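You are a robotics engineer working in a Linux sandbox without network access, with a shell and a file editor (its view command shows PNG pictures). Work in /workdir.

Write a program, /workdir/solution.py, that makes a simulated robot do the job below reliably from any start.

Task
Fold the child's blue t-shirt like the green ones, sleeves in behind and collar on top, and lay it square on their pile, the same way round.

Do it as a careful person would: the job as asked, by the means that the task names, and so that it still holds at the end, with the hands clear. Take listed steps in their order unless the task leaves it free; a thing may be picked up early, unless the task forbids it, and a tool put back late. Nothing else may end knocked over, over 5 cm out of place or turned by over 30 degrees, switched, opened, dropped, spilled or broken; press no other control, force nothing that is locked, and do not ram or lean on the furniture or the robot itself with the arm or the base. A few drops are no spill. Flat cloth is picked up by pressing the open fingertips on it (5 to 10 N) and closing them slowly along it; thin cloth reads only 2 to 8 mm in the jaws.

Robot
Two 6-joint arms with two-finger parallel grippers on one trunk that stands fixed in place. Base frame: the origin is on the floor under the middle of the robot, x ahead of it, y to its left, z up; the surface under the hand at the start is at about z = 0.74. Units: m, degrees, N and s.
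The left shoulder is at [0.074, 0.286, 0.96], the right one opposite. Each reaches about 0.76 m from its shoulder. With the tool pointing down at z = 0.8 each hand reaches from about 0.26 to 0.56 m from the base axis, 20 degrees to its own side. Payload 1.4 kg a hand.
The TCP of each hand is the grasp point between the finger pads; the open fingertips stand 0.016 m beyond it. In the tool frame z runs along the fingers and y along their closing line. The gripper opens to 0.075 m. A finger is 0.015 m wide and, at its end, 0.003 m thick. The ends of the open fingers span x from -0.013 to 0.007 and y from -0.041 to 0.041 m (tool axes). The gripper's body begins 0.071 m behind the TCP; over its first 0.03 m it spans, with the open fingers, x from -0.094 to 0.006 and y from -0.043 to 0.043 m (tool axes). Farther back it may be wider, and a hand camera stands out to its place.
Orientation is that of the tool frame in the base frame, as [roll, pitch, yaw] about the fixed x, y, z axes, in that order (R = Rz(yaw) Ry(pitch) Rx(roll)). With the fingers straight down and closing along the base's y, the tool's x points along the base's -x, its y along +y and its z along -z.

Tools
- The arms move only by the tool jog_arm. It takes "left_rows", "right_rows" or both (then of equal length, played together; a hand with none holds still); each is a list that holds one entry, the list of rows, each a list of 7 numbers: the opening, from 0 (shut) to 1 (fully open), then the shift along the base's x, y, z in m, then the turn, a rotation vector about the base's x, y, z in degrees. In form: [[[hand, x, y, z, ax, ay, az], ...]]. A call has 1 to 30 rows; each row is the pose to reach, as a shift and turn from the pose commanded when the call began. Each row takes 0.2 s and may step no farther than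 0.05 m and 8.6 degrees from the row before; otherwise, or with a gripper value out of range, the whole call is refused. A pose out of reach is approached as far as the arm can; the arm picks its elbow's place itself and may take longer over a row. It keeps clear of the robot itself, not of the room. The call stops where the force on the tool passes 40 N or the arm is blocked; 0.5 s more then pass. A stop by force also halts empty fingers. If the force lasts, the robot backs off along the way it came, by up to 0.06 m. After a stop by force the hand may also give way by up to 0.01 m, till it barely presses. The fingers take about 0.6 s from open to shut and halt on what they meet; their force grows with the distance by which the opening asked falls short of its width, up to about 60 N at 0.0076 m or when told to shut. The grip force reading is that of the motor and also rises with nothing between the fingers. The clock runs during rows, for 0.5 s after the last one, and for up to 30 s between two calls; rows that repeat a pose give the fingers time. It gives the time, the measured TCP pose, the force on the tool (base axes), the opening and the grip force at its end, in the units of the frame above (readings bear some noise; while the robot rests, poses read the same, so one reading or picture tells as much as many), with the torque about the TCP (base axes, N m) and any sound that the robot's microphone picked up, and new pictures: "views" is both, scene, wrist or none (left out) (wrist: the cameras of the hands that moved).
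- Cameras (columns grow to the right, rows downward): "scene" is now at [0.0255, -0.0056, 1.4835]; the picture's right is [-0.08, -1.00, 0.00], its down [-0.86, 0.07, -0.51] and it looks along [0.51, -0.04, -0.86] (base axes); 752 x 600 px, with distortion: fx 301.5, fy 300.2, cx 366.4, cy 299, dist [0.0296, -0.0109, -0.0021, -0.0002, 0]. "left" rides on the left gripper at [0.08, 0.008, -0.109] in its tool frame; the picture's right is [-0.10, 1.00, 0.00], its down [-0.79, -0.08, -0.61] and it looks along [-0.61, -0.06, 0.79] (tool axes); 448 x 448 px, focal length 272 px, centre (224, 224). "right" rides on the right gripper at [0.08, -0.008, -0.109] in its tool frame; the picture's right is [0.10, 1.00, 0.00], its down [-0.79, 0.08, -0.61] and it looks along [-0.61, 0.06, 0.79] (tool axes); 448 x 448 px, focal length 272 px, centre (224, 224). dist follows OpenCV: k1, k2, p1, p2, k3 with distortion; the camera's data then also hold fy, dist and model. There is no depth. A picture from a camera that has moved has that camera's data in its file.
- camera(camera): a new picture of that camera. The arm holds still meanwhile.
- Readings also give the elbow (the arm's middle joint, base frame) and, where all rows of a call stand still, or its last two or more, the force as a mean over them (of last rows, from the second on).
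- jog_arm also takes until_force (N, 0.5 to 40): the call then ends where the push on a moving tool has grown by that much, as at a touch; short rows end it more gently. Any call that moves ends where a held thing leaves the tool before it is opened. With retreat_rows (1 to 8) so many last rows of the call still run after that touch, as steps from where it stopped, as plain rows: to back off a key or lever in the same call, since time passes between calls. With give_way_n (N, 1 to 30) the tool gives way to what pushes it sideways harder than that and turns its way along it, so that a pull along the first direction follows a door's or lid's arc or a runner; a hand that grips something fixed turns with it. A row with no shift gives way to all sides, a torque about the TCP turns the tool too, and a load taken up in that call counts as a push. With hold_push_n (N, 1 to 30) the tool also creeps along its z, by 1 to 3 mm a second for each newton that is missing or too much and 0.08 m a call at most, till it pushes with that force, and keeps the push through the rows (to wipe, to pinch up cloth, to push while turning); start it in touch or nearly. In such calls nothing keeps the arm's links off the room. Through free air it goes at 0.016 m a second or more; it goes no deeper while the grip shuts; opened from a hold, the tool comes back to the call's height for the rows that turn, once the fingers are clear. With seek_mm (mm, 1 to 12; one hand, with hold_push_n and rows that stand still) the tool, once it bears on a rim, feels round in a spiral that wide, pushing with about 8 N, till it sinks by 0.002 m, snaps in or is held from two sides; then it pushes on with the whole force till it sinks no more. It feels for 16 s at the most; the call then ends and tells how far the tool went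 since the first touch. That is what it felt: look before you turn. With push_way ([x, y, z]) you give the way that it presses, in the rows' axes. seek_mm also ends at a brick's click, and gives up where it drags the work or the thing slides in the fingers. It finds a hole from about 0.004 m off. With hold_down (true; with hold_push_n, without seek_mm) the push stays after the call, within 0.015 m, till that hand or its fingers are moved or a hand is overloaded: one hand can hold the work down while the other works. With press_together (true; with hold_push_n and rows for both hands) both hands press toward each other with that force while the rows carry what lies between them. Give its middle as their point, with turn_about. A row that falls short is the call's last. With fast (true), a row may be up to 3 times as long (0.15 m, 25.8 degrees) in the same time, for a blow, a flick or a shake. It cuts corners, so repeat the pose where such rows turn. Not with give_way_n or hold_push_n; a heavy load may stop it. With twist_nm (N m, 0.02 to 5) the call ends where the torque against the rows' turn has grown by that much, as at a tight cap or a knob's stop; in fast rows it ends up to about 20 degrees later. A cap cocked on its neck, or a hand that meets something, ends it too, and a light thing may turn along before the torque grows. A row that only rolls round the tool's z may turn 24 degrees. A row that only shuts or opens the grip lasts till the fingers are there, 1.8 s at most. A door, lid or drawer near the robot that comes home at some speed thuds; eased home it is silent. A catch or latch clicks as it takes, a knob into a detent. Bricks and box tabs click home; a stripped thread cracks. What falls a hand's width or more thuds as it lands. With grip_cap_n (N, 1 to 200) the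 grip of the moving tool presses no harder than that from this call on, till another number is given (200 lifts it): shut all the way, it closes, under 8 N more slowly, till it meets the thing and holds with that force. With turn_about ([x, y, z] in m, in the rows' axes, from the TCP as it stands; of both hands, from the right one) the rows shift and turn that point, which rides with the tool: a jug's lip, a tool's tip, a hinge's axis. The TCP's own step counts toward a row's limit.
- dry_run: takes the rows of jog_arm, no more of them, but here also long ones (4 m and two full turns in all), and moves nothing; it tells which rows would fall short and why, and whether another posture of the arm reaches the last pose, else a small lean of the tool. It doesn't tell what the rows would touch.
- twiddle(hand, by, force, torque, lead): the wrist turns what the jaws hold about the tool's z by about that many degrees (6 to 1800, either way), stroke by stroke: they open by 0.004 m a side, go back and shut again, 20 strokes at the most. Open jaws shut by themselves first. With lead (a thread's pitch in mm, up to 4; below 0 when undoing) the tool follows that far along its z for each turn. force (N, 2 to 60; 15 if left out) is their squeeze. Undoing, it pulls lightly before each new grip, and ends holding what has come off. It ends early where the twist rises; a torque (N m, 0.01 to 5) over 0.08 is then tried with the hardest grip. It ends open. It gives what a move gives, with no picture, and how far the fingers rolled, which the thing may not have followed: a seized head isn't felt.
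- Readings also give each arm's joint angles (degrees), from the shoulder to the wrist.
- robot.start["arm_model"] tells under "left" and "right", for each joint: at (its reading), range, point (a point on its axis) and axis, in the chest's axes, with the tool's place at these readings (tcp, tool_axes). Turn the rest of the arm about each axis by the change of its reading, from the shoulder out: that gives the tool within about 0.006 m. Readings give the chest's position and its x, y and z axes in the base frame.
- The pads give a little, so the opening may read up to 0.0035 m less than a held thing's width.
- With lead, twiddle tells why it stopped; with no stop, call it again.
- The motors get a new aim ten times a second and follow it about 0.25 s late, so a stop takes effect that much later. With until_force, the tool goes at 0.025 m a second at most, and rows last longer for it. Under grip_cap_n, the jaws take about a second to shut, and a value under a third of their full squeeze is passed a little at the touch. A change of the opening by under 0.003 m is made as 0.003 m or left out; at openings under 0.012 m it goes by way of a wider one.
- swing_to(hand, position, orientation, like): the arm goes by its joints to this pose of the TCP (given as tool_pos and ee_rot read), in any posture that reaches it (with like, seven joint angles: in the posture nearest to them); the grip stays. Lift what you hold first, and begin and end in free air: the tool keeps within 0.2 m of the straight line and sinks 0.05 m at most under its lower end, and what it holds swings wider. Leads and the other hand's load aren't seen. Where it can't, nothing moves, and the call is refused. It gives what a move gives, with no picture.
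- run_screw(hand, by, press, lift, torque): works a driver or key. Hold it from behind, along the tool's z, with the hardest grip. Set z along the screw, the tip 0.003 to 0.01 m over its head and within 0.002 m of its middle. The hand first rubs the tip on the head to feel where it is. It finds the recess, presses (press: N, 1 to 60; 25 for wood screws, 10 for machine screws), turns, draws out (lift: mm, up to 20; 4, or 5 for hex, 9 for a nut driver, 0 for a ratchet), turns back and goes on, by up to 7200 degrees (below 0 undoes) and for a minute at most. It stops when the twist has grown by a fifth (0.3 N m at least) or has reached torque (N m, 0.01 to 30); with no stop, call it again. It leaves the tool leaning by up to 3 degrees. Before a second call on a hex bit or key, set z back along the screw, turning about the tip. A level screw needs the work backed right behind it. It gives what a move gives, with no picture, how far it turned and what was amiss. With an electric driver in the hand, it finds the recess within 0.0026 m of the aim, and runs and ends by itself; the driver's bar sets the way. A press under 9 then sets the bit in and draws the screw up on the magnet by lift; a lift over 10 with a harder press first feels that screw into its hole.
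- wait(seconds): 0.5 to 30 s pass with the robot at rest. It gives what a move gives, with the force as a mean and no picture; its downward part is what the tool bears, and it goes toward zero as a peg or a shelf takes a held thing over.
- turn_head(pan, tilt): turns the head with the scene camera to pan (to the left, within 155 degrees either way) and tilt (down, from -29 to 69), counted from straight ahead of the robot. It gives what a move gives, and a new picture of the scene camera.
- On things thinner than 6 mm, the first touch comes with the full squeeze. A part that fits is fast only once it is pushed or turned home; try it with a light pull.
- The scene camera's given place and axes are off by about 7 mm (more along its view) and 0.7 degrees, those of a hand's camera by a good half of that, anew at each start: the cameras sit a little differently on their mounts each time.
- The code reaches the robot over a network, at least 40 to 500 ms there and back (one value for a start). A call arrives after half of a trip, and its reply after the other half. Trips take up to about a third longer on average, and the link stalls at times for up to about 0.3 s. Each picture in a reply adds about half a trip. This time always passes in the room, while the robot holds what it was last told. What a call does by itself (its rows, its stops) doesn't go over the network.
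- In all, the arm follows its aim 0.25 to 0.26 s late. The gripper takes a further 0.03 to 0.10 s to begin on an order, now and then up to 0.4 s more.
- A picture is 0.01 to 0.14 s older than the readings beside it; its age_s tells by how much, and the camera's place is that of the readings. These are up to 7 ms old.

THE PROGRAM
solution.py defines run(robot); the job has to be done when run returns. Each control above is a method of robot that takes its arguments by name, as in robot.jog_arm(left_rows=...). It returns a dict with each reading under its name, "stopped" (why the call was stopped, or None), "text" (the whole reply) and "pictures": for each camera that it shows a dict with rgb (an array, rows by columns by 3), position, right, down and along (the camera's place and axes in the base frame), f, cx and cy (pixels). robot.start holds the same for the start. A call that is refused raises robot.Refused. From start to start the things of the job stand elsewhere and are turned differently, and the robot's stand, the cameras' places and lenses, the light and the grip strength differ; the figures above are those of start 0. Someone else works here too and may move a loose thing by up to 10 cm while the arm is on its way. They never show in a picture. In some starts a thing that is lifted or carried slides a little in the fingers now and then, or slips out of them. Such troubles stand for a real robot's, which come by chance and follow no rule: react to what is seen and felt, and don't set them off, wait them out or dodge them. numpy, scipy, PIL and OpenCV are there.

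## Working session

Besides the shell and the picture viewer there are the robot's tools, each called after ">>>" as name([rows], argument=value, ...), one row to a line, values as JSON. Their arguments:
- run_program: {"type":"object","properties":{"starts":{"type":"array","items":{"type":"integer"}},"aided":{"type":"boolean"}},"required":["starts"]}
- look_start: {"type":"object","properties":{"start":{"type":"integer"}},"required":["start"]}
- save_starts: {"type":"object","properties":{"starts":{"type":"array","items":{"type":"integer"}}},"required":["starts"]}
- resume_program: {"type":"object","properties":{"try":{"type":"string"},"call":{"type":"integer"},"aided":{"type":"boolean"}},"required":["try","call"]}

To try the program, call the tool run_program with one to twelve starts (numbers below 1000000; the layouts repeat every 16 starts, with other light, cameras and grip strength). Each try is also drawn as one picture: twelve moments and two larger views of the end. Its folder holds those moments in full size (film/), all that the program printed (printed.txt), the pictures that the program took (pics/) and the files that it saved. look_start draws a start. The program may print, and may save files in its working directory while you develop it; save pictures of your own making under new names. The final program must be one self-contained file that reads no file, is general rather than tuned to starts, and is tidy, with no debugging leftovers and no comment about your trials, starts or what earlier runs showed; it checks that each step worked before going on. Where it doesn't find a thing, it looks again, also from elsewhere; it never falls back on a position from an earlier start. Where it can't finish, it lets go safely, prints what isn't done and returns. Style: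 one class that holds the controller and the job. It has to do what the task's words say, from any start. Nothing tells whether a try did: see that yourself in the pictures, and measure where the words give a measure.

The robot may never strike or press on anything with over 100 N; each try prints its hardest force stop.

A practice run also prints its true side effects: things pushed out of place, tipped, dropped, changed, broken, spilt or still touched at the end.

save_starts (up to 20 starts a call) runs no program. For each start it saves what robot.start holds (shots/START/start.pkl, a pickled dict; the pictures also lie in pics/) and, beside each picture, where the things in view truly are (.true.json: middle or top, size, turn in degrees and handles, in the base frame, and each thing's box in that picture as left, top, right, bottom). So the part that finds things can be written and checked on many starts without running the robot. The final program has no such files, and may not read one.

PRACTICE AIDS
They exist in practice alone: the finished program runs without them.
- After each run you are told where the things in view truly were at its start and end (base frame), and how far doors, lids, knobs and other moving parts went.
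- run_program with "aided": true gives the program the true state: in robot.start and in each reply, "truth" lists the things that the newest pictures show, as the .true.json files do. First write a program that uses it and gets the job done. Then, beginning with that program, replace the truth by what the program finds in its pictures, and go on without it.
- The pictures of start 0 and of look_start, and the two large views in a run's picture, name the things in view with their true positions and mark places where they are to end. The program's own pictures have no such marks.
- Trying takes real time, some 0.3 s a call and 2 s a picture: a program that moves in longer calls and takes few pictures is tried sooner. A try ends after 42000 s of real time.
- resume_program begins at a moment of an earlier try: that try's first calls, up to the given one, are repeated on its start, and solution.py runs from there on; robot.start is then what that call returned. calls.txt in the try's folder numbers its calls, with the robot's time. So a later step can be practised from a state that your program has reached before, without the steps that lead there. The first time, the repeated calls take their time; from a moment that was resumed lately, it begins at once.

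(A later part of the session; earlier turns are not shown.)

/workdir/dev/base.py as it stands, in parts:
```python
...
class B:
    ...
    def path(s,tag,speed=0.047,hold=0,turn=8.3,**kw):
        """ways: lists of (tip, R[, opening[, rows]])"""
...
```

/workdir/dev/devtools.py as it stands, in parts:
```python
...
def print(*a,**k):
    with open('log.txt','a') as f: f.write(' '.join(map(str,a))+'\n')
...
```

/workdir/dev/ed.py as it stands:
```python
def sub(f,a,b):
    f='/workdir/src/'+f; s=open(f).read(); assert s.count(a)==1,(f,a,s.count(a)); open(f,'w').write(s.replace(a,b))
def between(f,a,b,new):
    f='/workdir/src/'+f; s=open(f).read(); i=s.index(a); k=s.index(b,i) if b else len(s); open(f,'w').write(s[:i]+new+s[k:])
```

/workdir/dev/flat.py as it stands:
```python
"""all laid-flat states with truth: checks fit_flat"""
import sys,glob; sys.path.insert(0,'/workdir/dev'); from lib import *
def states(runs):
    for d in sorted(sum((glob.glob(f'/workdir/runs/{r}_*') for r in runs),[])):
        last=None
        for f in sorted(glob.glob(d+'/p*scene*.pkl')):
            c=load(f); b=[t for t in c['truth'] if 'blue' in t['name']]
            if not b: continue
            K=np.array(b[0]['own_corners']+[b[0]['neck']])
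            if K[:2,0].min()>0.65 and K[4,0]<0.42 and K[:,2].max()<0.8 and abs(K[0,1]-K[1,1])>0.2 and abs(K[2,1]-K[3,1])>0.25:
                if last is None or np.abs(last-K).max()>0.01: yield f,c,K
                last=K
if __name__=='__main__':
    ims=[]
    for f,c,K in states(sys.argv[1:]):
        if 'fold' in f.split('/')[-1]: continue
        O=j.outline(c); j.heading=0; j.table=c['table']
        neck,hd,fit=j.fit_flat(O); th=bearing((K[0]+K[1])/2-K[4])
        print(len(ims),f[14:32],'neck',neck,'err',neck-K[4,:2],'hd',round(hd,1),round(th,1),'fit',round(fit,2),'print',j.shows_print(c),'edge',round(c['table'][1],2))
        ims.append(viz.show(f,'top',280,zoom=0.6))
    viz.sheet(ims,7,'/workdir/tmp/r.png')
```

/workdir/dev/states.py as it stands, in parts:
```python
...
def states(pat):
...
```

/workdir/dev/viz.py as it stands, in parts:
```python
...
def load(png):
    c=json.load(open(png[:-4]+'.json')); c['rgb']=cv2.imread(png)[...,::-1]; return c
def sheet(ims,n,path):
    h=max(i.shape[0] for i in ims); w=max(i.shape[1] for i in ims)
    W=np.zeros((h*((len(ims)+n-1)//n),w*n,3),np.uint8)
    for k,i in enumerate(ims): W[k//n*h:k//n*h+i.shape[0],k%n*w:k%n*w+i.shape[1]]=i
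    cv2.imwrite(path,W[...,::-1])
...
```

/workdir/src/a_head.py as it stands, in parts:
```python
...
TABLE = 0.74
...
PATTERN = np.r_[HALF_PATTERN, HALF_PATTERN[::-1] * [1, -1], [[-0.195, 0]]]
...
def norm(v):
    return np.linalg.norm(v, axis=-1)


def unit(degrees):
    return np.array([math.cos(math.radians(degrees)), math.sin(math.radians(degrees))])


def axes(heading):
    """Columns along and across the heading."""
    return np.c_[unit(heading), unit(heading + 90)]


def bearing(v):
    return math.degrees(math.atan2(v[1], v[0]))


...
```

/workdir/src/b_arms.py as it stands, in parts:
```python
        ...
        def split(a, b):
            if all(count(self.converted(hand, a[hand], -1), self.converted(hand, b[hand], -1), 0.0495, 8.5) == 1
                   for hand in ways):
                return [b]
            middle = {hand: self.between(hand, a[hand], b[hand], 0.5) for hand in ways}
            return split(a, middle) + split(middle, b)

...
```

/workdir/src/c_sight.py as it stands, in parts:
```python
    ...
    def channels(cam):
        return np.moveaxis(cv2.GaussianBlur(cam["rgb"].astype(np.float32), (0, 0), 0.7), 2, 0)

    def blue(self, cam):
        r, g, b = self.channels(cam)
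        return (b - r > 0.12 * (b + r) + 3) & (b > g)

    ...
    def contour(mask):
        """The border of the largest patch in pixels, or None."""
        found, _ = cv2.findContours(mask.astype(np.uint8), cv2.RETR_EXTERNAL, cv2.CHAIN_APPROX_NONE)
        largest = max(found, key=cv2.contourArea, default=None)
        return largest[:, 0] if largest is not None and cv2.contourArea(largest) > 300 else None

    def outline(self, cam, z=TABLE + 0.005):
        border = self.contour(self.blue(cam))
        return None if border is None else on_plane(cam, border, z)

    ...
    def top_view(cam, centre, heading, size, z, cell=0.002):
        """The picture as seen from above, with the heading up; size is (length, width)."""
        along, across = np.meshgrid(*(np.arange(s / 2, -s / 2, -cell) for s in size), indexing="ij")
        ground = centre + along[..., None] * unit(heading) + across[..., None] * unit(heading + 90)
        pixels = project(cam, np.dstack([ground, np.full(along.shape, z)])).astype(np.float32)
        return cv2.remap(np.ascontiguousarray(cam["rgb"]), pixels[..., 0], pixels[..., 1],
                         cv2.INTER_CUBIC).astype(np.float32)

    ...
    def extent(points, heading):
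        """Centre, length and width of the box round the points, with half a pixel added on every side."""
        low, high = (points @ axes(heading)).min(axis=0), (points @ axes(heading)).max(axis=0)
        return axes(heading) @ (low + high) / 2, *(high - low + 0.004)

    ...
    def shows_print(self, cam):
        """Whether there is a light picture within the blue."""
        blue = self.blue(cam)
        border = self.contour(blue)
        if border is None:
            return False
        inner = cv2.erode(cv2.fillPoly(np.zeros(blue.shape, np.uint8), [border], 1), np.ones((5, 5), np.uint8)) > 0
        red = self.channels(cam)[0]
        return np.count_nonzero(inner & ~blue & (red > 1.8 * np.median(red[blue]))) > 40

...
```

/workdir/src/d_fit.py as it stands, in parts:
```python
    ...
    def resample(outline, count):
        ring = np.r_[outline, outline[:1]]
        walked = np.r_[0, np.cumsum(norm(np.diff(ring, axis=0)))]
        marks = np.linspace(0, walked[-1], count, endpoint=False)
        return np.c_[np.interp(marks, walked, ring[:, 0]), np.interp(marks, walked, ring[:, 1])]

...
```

View /workdir/tmp/r.png

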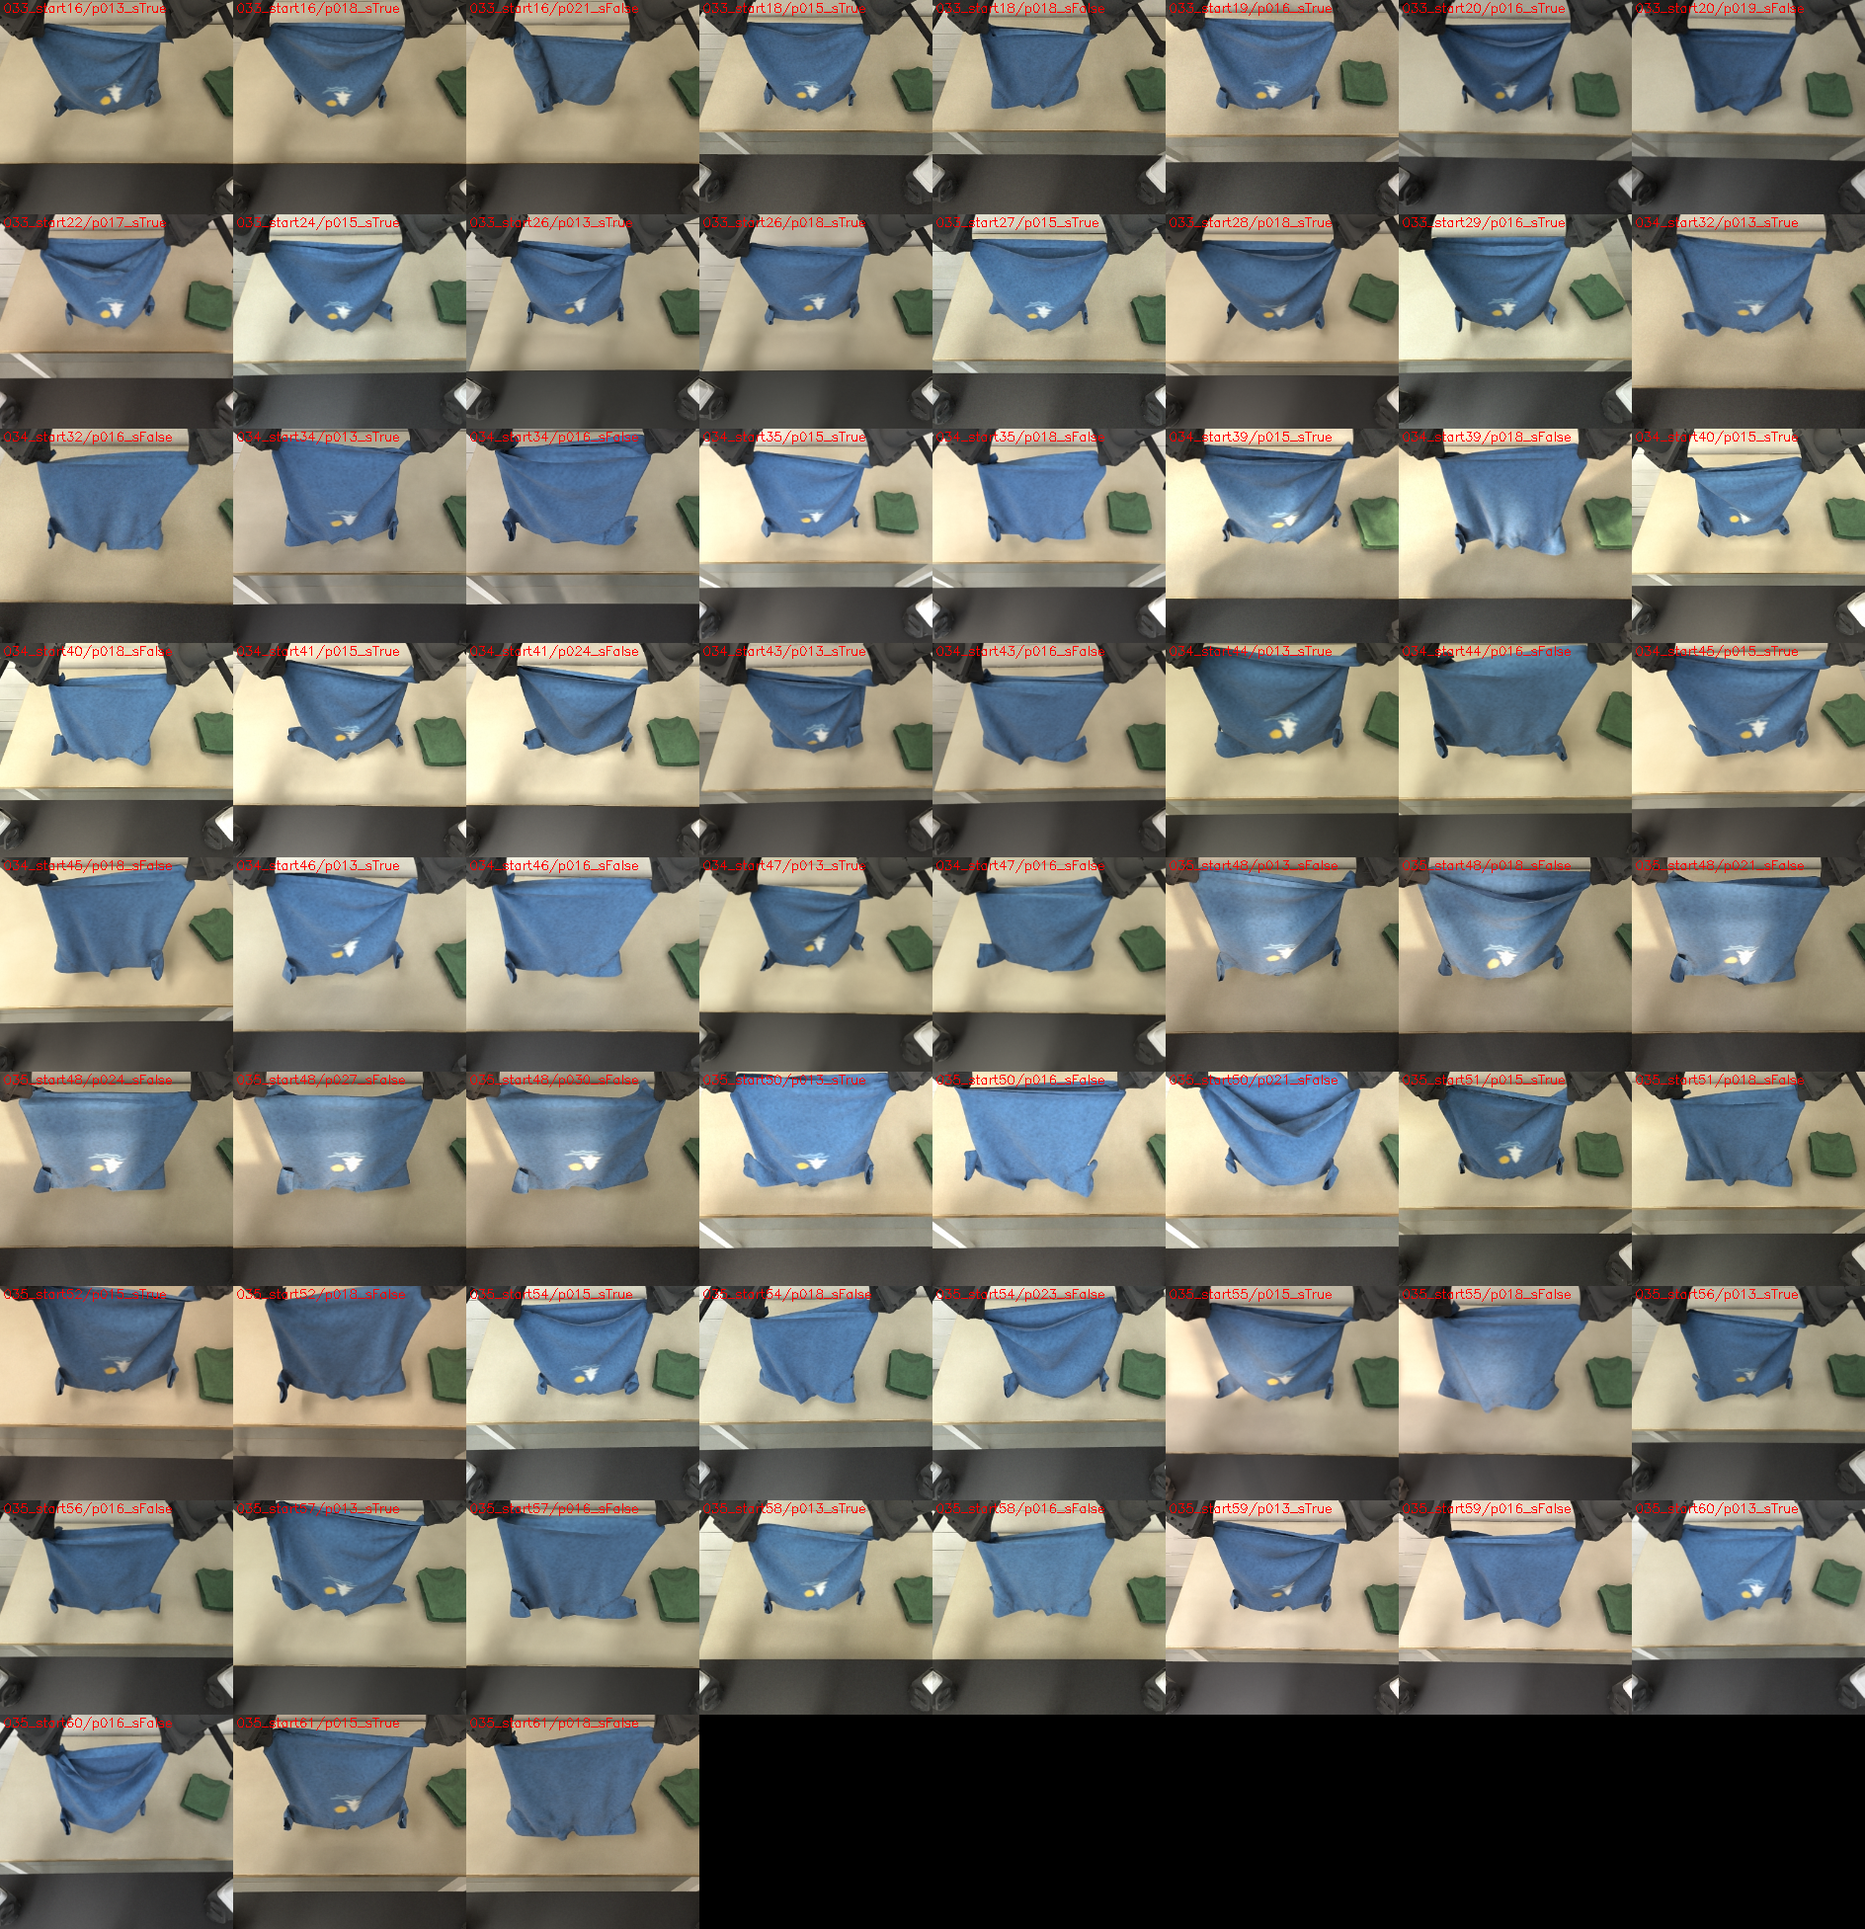

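```bash
cd /workdir && cat > dev/pr2.py <<'E'
import sys,glob; sys.path.insert(0,'/workdir/dev'); from lib import *
ims=[]
for f in ['035_start48/p021','035_start48/p024','035_start48/p022','035_start55/p018','034_start39/p018','034_start39/p019','033_start29/p016','035_start50/p016']:
    c=load(glob.glob('/workdir/runs/'+f+'*')[0]); r,g,b=j.channels(c); v=(b-r)/(b+r+25)
    col=cv2.applyColorMap(np.clip((v+0.25)*510,0,255).astype(np.uint8),cv2.COLORMAP_TURBO)[...,::-1].copy()
    m=c['rgb'].copy(); m[(v>0.03)]=(255,255,0); m[j.blue(c)]=(0,0,255)
    ims+=[cv2.resize(np.ascontiguousarray(i[50:500,100:650]),None,fx=.58,fy=.58) for i in (c['rgb'],col,m)]
viz.sheet(ims,6,'/workdir/tmp/r.png')
E
python dev/pr2.py
```

```text
(no output)
```

View /workdir/tmp/r.png

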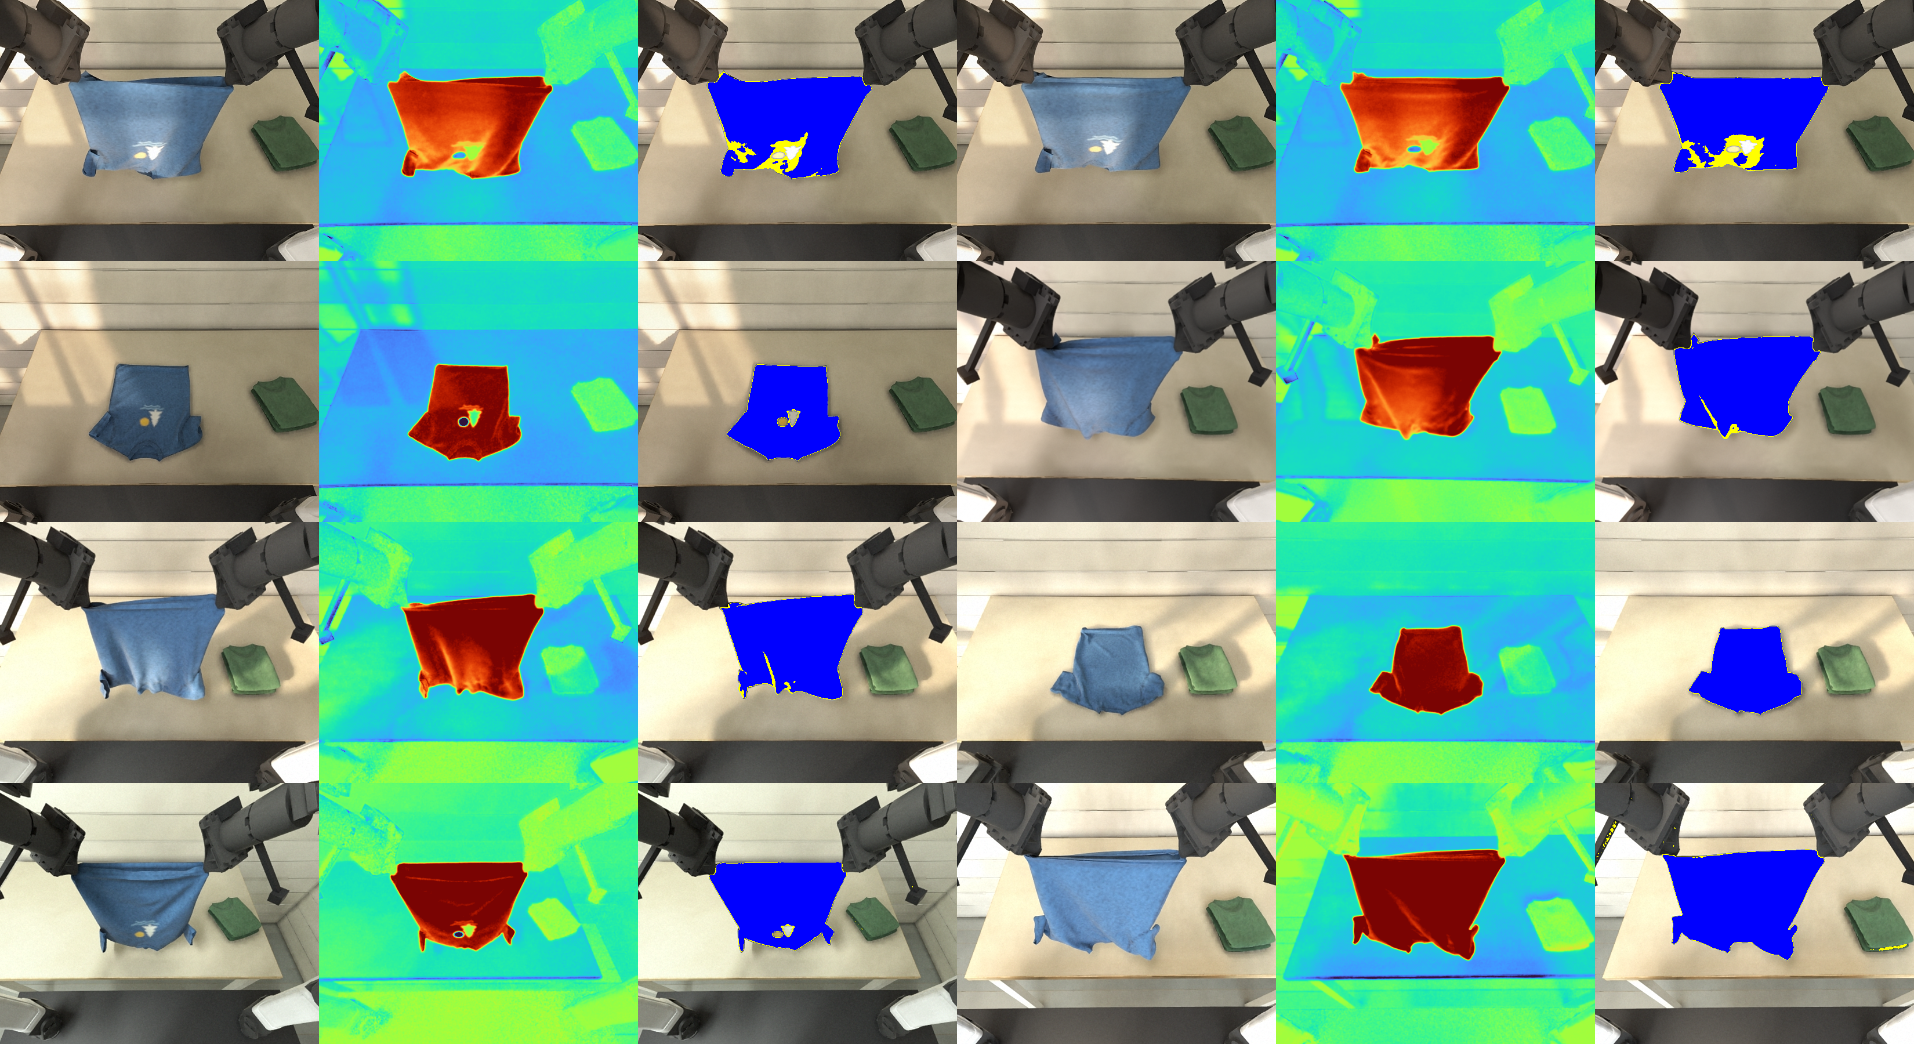

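```bash
cd /workdir && cat > /tmp/e.py <<'E'
exec(open('/workdir/dev/ed.py').read())
sub('c_sight.py','(b - r > 0.12 * (b + r) + 3) & (b > g)','(b - r > np.minimum(0.12 * (b + r) + 3, 24)) & (b > g)')
sub('c_sight.py','red > 1.8 * np.median','red > 1.5 * np.median')
E
python /tmp/e.py; cat > dev/pr3.py <<'E'
import sys,glob; sys.path.insert(0,'/workdir/dev'); from lib import *
def cnt(cam):
    blue=j.blue(cam); border=j.contour(blue); full=cv2.fillPoly(np.zeros(blue.shape,np.uint8),[border],1)
    inner=cv2.erode(full,np.ones((5,5),np.uint8))>0; red=j.channels(cam)[0]
    return np.count_nonzero(inner&~blue&(red>1.5*np.median(red[blue]))),np.count_nonzero(blue&(full==0))
for pat in('turn_over','find_shirt','work','fold_sides'):
    R=[(cnt(load(f)),f[14:32]) for f in sorted(glob.glob(f'/workdir/runs/03[345]_*/p*scene_{pat}.pkl'))]
    print(pat,sorted(r[0][0] for r in R if r[0][0]),[(r[1],r[0][0]) for r in R if 10<r[0][0]<80 and pat!='find_shirt'],'stray',sorted(r[0][1] for r in R)[-5:])
print(sorted(cnt(load(f)['pictures']['scene'])[1] for f in glob.glob('/workdir/shots/*/start.pkl')))
E
python dev/pr3.py; python dev/flat.py 033 034 035
```

```text
turn_over [np.int64(248), np.int64(265), np.int64(300), np.int64(300), np.int64(323), np.int64(370), np.int64(371), np.int64(377), np.int64(378), np.int64(379), np.int64(381), np.int64(384), np.int64(394), np.int64(397), np.int64(410), np.int64(416), np.int64(420), np.int64(421), np.int64(440), np.int64(443), np.int64(450), np.int64(451), np.int64(463), np.int64(504), np.int64(518), np.int64(524), np.int64(539), np.int64(546), np.int64(548), np.int64(584), np.int64(585), np.int64(655), np.int64(664), np.int64(679), np.int64(854), np.int64(876), np.int64(898), np.int64(900), np.int64(904), np.int64(906)] [] stray [np.int64(46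), np.int64(47), np.int64(53), np.int64(86), np.int64(293)]
find_shirt [np.int64(291), np.int64(607), np.int64(633), np.int64(637), np.int64(650), np.int64(659)] [] stray [np.int64(0), np.int64(0), np.int64(0), np.int64(0), np.int64(0)]
work [np.int64(149), np.int64(208), np.int64(282), np.int64(282), np.int64(284), np.int64(307), np.int64(379), np.int64(381), np.int64(382), np.int64(449), np.int64(463), np.int64(472), np.int64(475), np.int64(482), np.int64(487), np.int64(492), np.int64(508), np.int64(627), np.int64(786)] [] stray [np.int64(0), np.int64(0), np.int64(0), np.int64(0), np.int64(0)]
fold_sides [] [] stray [np.int64(0), np.int64(0), np.int64(0), np.int64(0), np.int64(0)]
[np.int64(0), np.int64(0), np.int64(0), np.int64(0), np.int64(0), np.int64(0), np.int64(0), np.int64(0), np.int64(0), np.int64(0), np.int64(0), np.int64(0), np.int64(0), np.int64(13), np.int64(200), np.int64(383)]
0 033_start18/p019_s neck [0.318 0.045] err [-0.009  0.005] hd -4.2 -5.7 fit 0.9 print False edge 0.28
1 033_start20/p020_s neck [0.288 0.03 ] err [-0.01   0.005] hd -0.5 0.6 fit 0.94 print False edge 0.29
2 034_start32/p017_s neck [0.286 0.049] err [-0.006  0.005] hd -6.1 -4.9 fit 0.9 print False edge 0.19
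3 034_start32/p019_s neck [0.286 0.051] err [-0.007  0.004] hd -6.4 -5.6 fit 0.91 print False edge 0.19
4 034_start34/p017_s neck [0.313 0.002] err [-0.01   0.002] hd 1.8 3.3 fit 0.93 print False edge 0.29
5 034_start34/p019_s neck [ 0.319 -0.012] err [-0.011  0.004] hd 3.6 5.1 fit 0.94 print False edge 0.29
6 034_start35/p019_s neck [0.303 0.017] err [-0.007  0.01 ] hd -1.5 -0.2 fit 0.9 print False edge 0.29
7 034_start35/p021_s neck [0.297 0.015] err [-0.011  0.006] hd -1.8 -0.9 fit 0.94 print False edge 0.29
8 034_start39/p019_s neck [0.284 0.012] err [-0.007  0.001] hd -1.1 -1.9 fit 0.93 print False edge 0.18
9 034_start40/p019_s neck [0.286 0.024] err [-0.005 -0.002] hd -2.3 -3.9 fit 0.98 print False edge 0.24
10 034_start40/p021_s neck [0.286 0.03 ] err [-0.008 -0.002] hd -2.6 -4.5 fit 0.98 print False edge 0.24
11 034_start41/p018_s neck [0.293 0.116] err [-0.008  0.02 ] hd -17.2 -15.7 fit 0.9 print False edge 0.19
12 034_start41/p025_s neck [0.274 0.007] err [-0.01   0.013] hd -2.7 -0.1 fit 0.78 print False edge 0.19
13 034_start41/p027_s neck [0.276 0.003] err [-0.011  0.011] hd -3.6 -0.1 fit 0.82 print False edge 0.19
14 034_start43/p017_s neck [0.29  0.043] err [-0.008  0.001] hd -4.6 -4.7 fit 0.92 print False edge 0.24
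15 034_start43/p019_s neck [0.3   0.047] err [-0.007 -0.001] hd -5.6 -6.0 fit 0.94 print False edge 0.24
16 034_start44/p017_s neck [0.291 0.052] err [-0.015 -0.002] hd -4.9 -4.6 fit 0.88 print False edge 0.23
17 034_start44/p019_s neck [0.301 0.047] err [-0.014 -0.001] hd -4.1 -4.0 fit 0.88 print False edge 0.23
18 034_start45/p019_s neck [0.293 0.051] err [-0.007  0.005] hd -6.7 -5.2 fit 0.89 print False edge 0.24
19 034_start45/p021_s neck [0.297 0.038] err [-0.008 -0.001] hd -4.3 -4.8 fit 0.96 print False edge 0.24
20 034_start46/p017_s neck [0.271 0.037] err [-0.013  0.011] hd -3.4 -3.5 fit 0.98 print False edge 0.18
21 034_start47/p017_s neck [0.298 0.001] err [-0.009  0.008] hd 0.3 1.6 fit 0.96 print False edge 0.18
22 035_start48/p014_s neck [ 0.29  -0.036] err [-0.01  -0.001] hd 6.5 3.4 fit 0.86 print True edge 0.19
23 035_start48/p019_s neck [0.278 0.04 ] err [-0.01   0.002] hd -3.5 -5.1 fit 0.94 print True edge 0.19
24 035_start48/p022_s neck [0.27  0.026] err [-0.009 -0.002] hd -3.8 -4.6 fit 0.89 print True edge 0.19
25 035_start48/p025_s neck [0.28  0.018] err [-0.009 -0.001] hd -2.4 -3.1 fit 0.89 print True edge 0.19
26 035_start48/p028_s neck [0.283 0.005] err [-0.009 -0.001] hd -1.0 -0.2 fit 0.88 print True edge 0.19
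27 035_start48/p031_s neck [ 0.293 -0.023] err [-0.009 -0.   ] hd 3.0 4.5 fit 0.88 print True edge 0.19
28 035_start50/p017_s neck [0.319 0.087] err [-0.006  0.064] hd -13.8 -2.1 fit 0.94 print False edge 0.28
29 035_start50/p022_s neck [0.299 0.002] err [-0.007  0.001] hd -3.2 -1.6 fit 0.88 print False edge 0.28
30 035_start51/p019_s neck [0.319 0.034] err [-0.007  0.012] hd -3.6 -2.2 fit 0.86 print False edge 0.29
31 035_start52/p019_s neck [0.296 0.003] err [-0.008  0.002] hd 0.6 1.6 fit 0.95 print False edge 0.29
32 035_start54/p019_s neck [ 0.361 -0.082] err [ 0.017 -0.13 ] hd 18.2 -4.9 fit 0.83 print False edge 0.29
33 035_start54/p024_s neck [ 0.287 -0.032] err [-0.009 -0.002] hd 3.4 4.7 fit 0.94 print False edge 0.29
34 035_start55/p019_s neck [0.285 0.04 ] err [-0.01   0.006] hd -2.2 -1.6 fit 0.93 print False edge 0.19
35 035_start56/p017_s neck [0.289 0.029] err [-0.01   0.001] hd -3.1 -3.1 fit 0.99 print False edge 0.24
36 035_start57/p017_s neck [0.277 0.064] err [-0.009  0.01 ] hd -7.9 -9.2 fit 0.94 print False edge 0.19
37 035_start58/p017_s neck [0.284 0.004] err [-0.009 -0.   ] hd 2.0 2.4 fit 0.91 print False edge 0.19
38 035_start59/p017_s neck [0.288 0.003] err [-0.007  0.01 ] hd -0.9 -0.5 fit 0.92 print False edge 0.24
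39 035_start60/p017_s neck [ 0.252 -0.032] err [-0.023 -0.052] hd 9.3 -0.7 fit 0.86 print False edge 0.23
40 035_start61/p019_s neck [0.289 0.03 ] err [-0.004  0.001] hd -2.4 -1.0 fit 0.92 print False edge 0.24
```

View /workdir/tmp/r.png

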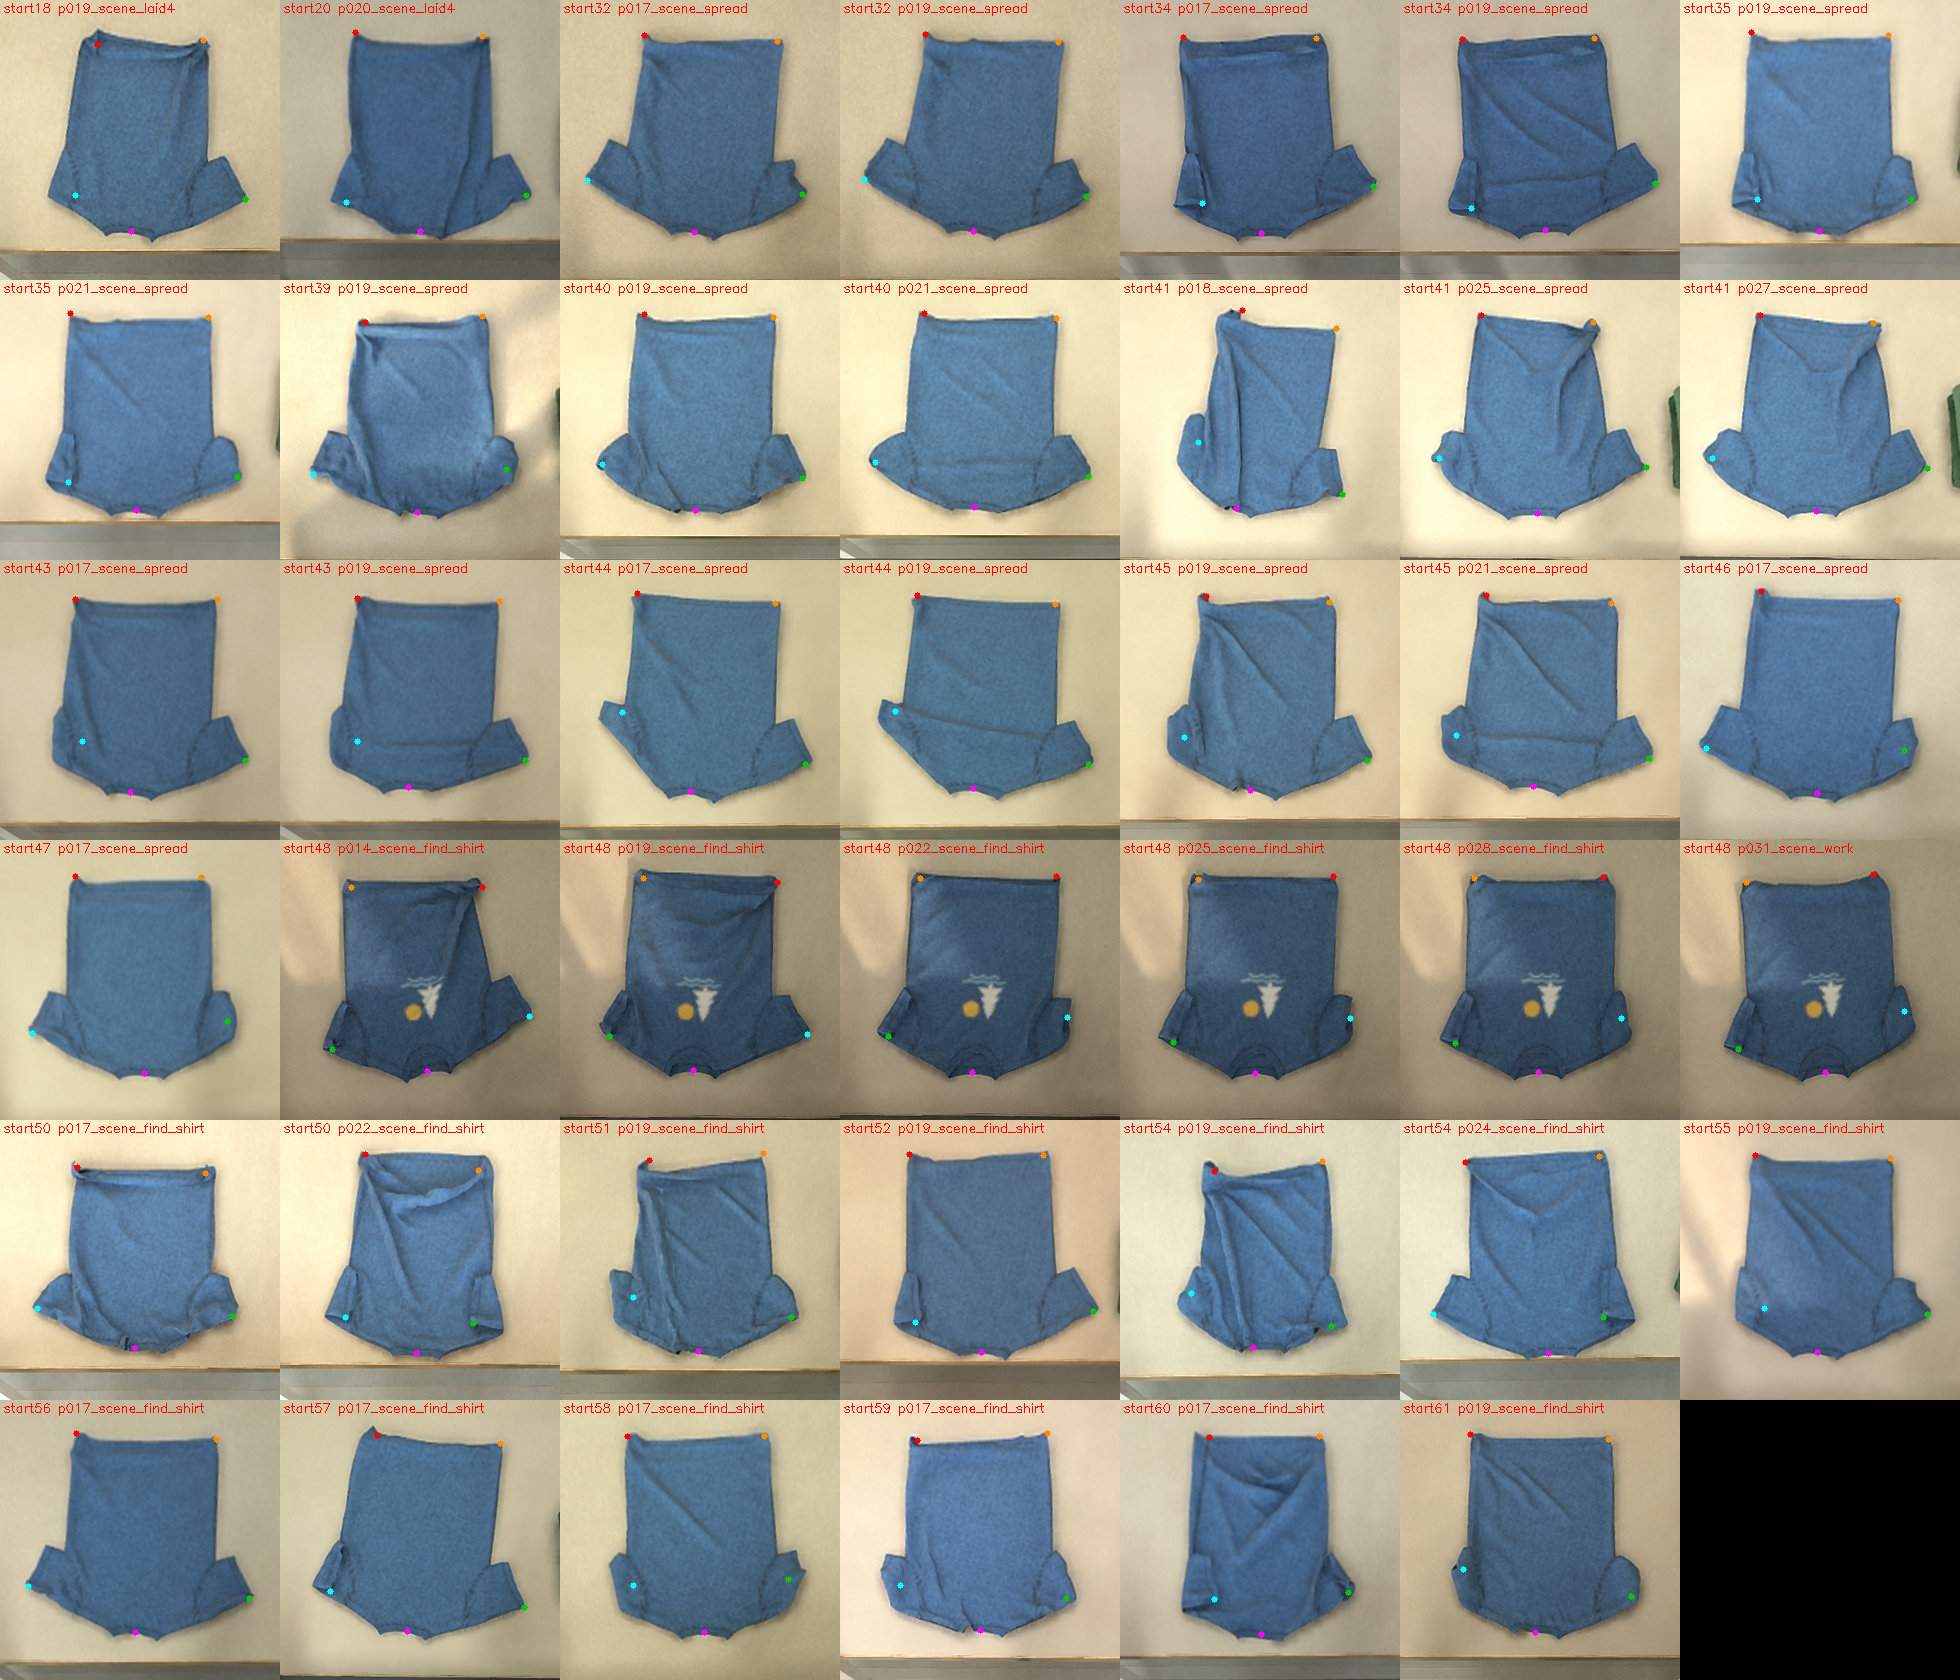

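```bash
cd /workdir && cat > dev/flat2.py <<'E'
import sys; sys.path.insert(0,'/workdir/dev'); from flat import *
start = PATTERN - [PATTERN[0, 0], 0]
edge = np.roll(start, -1, axis=0) - start
def misfit(x, points):
    along, across = ((points - x[:2]) @ axes(x[2])).T
    offset = np.c_[along / (1 + x[3]), (across - x[5] * along) / (1 + x[4])][:, None] - start
    share = np.clip((offset * edge).sum(axis=2) / norm(edge) ** 2, 0, 1)
    return np.r_[norm(offset - share[..., None] * edge).min(axis=1), 0.1 * x[3:]]
def fit(points, starts):
    return min((least_squares(misfit, s,loss="cauchy", f_scale=0.005, x_scale=[0.01, 0.01, 3, 0.03, 0.03, 0.05],args=[points]) for s in starts),key=lambda result: result.cost).x
n=0
for f,c,K in states(sys.argv[1:]):
    if 'fold' in f.split('/')[-1]: continue
    O=j.outline(c); rim=j.resample(O,400); c0=j.extent(O,0)[0]-[0.21,0]
    w=fit(rim[::2],[[*(c0+[0,a]),t,0,0,0] for t in(-10,10) for a in(-.02,.02)])
    nk=fit(rim[np.argsort(norm(rim - w[:2]))[:44]],[[*w[:3],0,0,0]])
    waist=w[:2]+axes(w[2])@[0.33,0.33*w[5]]; hd=bearing(waist-w[:2])
    L=(O-w[:2])@axes(hd); wd=[np.ptp(L[abs(L[:,0]-a)<0.005,1]) if (abs(L[:,0]-a)<0.005).any() else 0 for a in(0.05,0.23,0.3,0.37)]
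    v=np.log(j.top_view(c,w[:2]+0.21*unit(hd),hd,(0.3,0.2),TABLE).sum(axis=2)); d=np.abs(cv2.GaussianBlur(v,(0,0),1.5)-cv2.GaussianBlur(v,(0,0),6))
    print(n,f[14:30],'whole',w[:2]-K[4,:2],'local',nk[:2]-K[4,:2],'sc',w[3:],'wd',np.array(wd),'fit',np.mean(misfit(w,rim)[:-3]<0.012).round(2),'wr',(d.mean()*1000).round(),(np.percentile(d,98)*1000).round()); n+=1
E
python dev/flat2.py 033 034 035
```

```text
0 033_start18/p019 whole [-0.009 -0.016] local [-0.009  0.005] sc [-0.02  -0.048  0.048] wd [0.313 0.297 0.285 0.273] fit 0.9 wr 17.0 57.0
1 033_start20/p020 whole [-0.007 -0.009] local [-0.01   0.005] sc [-0.035 -0.013  0.054] wd [0.305 0.297 0.303 0.299] fit 0.94 wr 16.0 64.0
2 034_start32/p017 whole [-0.003  0.006] local [-0.006  0.005] sc [-0.002 -0.014 -0.003] wd [0.333 0.301 0.296 0.291] fit 0.9 wr 15.0 51.0
3 034_start32/p019 whole [-0.004 -0.002] local [-0.007  0.004] sc [-0.028 -0.    -0.003] wd [0.343 0.306 0.298 0.292] fit 0.91 wr 14.0 42.0
4 034_start34/p017 whole [-0.005 -0.008] local [-0.01   0.002] sc [-0.009  0.025 -0.009] wd [0.333 0.312 0.307 0.313] fit 0.93 wr 13.0 42.0
5 034_start34/p019 whole [-0.008 -0.005] local [-0.011  0.004] sc [-0.017  0.041  0.008] wd [0.361 0.321 0.311 0.314] fit 0.94 wr 26.0 94.0
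6 034_start35/p019 whole [-0.007  0.005] local [-0.007  0.01 ] sc [-0.022  0.007  0.001] wd [0.348 0.309 0.304 0.302] fit 0.9 wr 13.0 47.0
7 034_start35/p021 whole [-0.01   0.005] local [-0.011  0.006] sc [-0.025  0.014 -0.015] wd [0.357 0.314 0.309 0.302] fit 0.94 wr 14.0 53.0
8 034_start39/p019 whole [-0.005 -0.001] local [-0.007  0.001] sc [-0.035 -0.017  0.016] wd [0.33  0.31  0.297 0.279] fit 0.93 wr 19.0 78.0
9 034_start40/p019 whole [-0.007 -0.003] local [-0.005 -0.003] sc [-0.027 -0.025 -0.03 ] wd [0.317 0.301 0.298 0.296] fit 0.98 wr 15.0 52.0
10 034_start40/p021 whole [-0.01  -0.005] local [-0.008 -0.002] sc [-0.031  0.011 -0.007] wd [0.346 0.307 0.303 0.299] fit 0.98 wr 17.0 55.0
11 034_start41/p018 whole [-0.014 -0.026] local [-0.009  0.005] sc [-0.031 -0.184 -0.004] wd [0.274 0.25  0.248 0.253] fit 0.9 wr 36.0 197.0
12 034_start41/p025 whole [-0.005  0.02 ] local [-0.01   0.013] sc [-0.014 -0.055 -0.026] wd [0.309 0.292 0.275 0.247] fit 0.78 wr 23.0 130.0
13 034_start41/p027 whole [-0.007  0.025] local [-0.011  0.011] sc [-0.023  0.004 -0.054] wd [0.329 0.309 0.289 0.259] fit 0.82 wr 20.0 104.0
14 034_start43/p017 whole [-0.003 -0.011] local [-0.008  0.001] sc [-0.046  0.004  0.004] wd [0.34  0.31  0.304 0.299] fit 0.92 wr 14.0 52.0
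15 034_start43/p019 whole [-0.008 -0.004] local [-0.007 -0.001] sc [-0.054  0.024 -0.039] wd [0.339 0.314 0.305 0.297] fit 0.94 wr 15.0 53.0
16 034_start44/p017 whole [-0.011 -0.012] local [-0.015 -0.002] sc [-0.009  0.023  0.009] wd [0.302 0.312 0.306 0.306] fit 0.88 wr 15.0 56.0
17 034_start44/p019 whole [-0.012 -0.008] local [-0.014 -0.001] sc [-0.034  0.036  0.029] wd [0.314 0.319 0.309 0.305] fit 0.88 wr 16.0 61.0
18 034_start45/p019 whole [-0.008 -0.027] local [-0.007  0.005] sc [-0.03  -0.033  0.012] wd [0.332 0.305 0.294 0.286] fit 0.89 wr 23.0 111.0
19 034_start45/p021 whole [-0.008 -0.015] local [-0.008 -0.001] sc [-0.052  0.009  0.011] wd [0.365 0.312 0.303 0.295] fit 0.96 wr 24.0 106.0
20 034_start46/p017 whole [-0.008  0.018] local [-0.013  0.011] sc [ 0.008  0.036 -0.01 ] wd [0.344 0.318 0.314 0.309] fit 0.98 wr 12.0 34.0
21 034_start47/p017 whole [-0.003  0.013] local [-0.009  0.008] sc [-0.032 -0.009  0.002] wd [0.321 0.305 0.302 0.298] fit 0.96 wr 10.0 31.0
22 035_start48/p014 whole [-0.004 -0.011] local [-0.01  -0.001] sc [-0.005 -0.042 -0.043] wd [0.317 0.301 0.285 0.278] fit 0.86 wr 39.0 223.0
23 035_start48/p019 whole [-0.007 -0.002] local [-0.01   0.002] sc [ 0.003 -0.002 -0.012] wd [0.316 0.308 0.301 0.295] fit 0.94 wr 41.0 210.0
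24 035_start48/p022 whole [-0.003 -0.003] local [-0.009 -0.002] sc [-0.01   0.024 -0.021] wd [0.336 0.312 0.312 0.312] fit 0.89 wr 34.0 212.0
25 035_start48/p025 whole [-0.004 -0.001] local [-0.009 -0.001] sc [-0.007  0.026 -0.026] wd [0.338 0.313 0.311 0.311] fit 0.89 wr 34.0 210.0
26 035_start48/p028 whole [-0.005  0.   ] local [-0.009 -0.001] sc [-0.025  0.024 -0.026] wd [0.332 0.311 0.31  0.312] fit 0.88 wr 34.0 210.0
27 035_start48/p031 whole [-0.005  0.002] local [-0.009 -0.   ] sc [-0.035  0.024 -0.02 ] wd [0.335 0.313 0.31  0.314] fit 0.88 wr 33.0 206.0
28 035_start50/p017 whole [ 0.001 -0.009] local [-0.006 -0.013] sc [-0.105 -0.011 -0.029] wd [0.327 0.309 0.301 0.303] fit 0.94 wr 20.0 94.0
29 035_start50/p022 whole [-0.007 -0.003] local [-0.007  0.001] sc [ 0.019 -0.034 -0.002] wd [0.332 0.3   0.297 0.283] fit 0.88 wr 39.0 164.0
30 035_start51/p019 whole [-0.008 -0.001] local [-0.007  0.014] sc [-0.045 -0.087 -0.02 ] wd [0.312 0.288 0.273 0.273] fit 0.86 wr 32.0 134.0
31 035_start52/p019 whole [-0.004 -0.011] local [-0.008  0.002] sc [-0.009  0.011  0.014] wd [0.338 0.312 0.306 0.302] fit 0.95 wr 14.0 54.0
32 035_start54/p019 whole [-0.007 -0.033] local [-0.011  0.006] sc [-0.083 -0.112 -0.023] wd [0.305 0.275 0.269 0.269] fit 0.83 wr 42.0 145.0
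33 035_start54/p024 whole [-0.008  0.004] local [-0.009 -0.002] sc [0.022 0.002 0.006] wd [0.338 0.312 0.304 0.293] fit 0.94 wr 21.0 96.0
34 035_start55/p019 whole [-0.005 -0.002] local [-0.01   0.006] sc [-0.025 -0.001  0.008] wd [0.313 0.31  0.302 0.303] fit 0.93 wr 23.0 97.0
35 035_start56/p017 whole [-0.004 -0.004] local [-0.01   0.001] sc [-0.028  0.023  0.02 ] wd [0.341 0.313 0.31  0.309] fit 0.99 wr 12.0 35.0
36 035_start57/p017 whole [-0.005  0.002] local [-0.009  0.01 ] sc [-0.024  0.031  0.009] wd [0.337 0.32  0.315 0.308] fit 0.94 wr 12.0 35.0
37 035_start58/p017 whole [-0.006 -0.003] local [-0.009  0.   ] sc [-0.011  0.013  0.022] wd [0.336 0.31  0.307 0.307] fit 0.91 wr 18.0 81.0
38 035_start59/p017 whole [-0.008 -0.002] local [-0.007  0.01 ] sc [-0.029  0.011 -0.004] wd [0.355 0.31  0.309 0.297] fit 0.92 wr 15.0 57.0
39 035_start60/p017 whole [-0.001  0.008] local [-0.011  0.011] sc [ 0.001 -0.044 -0.007] wd [0.31  0.295 0.295 0.282] fit 0.86 wr 37.0 148.0
40 035_start61/p019 whole [-0.003 -0.009] local [-0.004  0.001] sc [-0.018  0.002  0.03 ] wd [0.333 0.308 0.307 0.299] fit 0.92 wr 23.0 102.0
```

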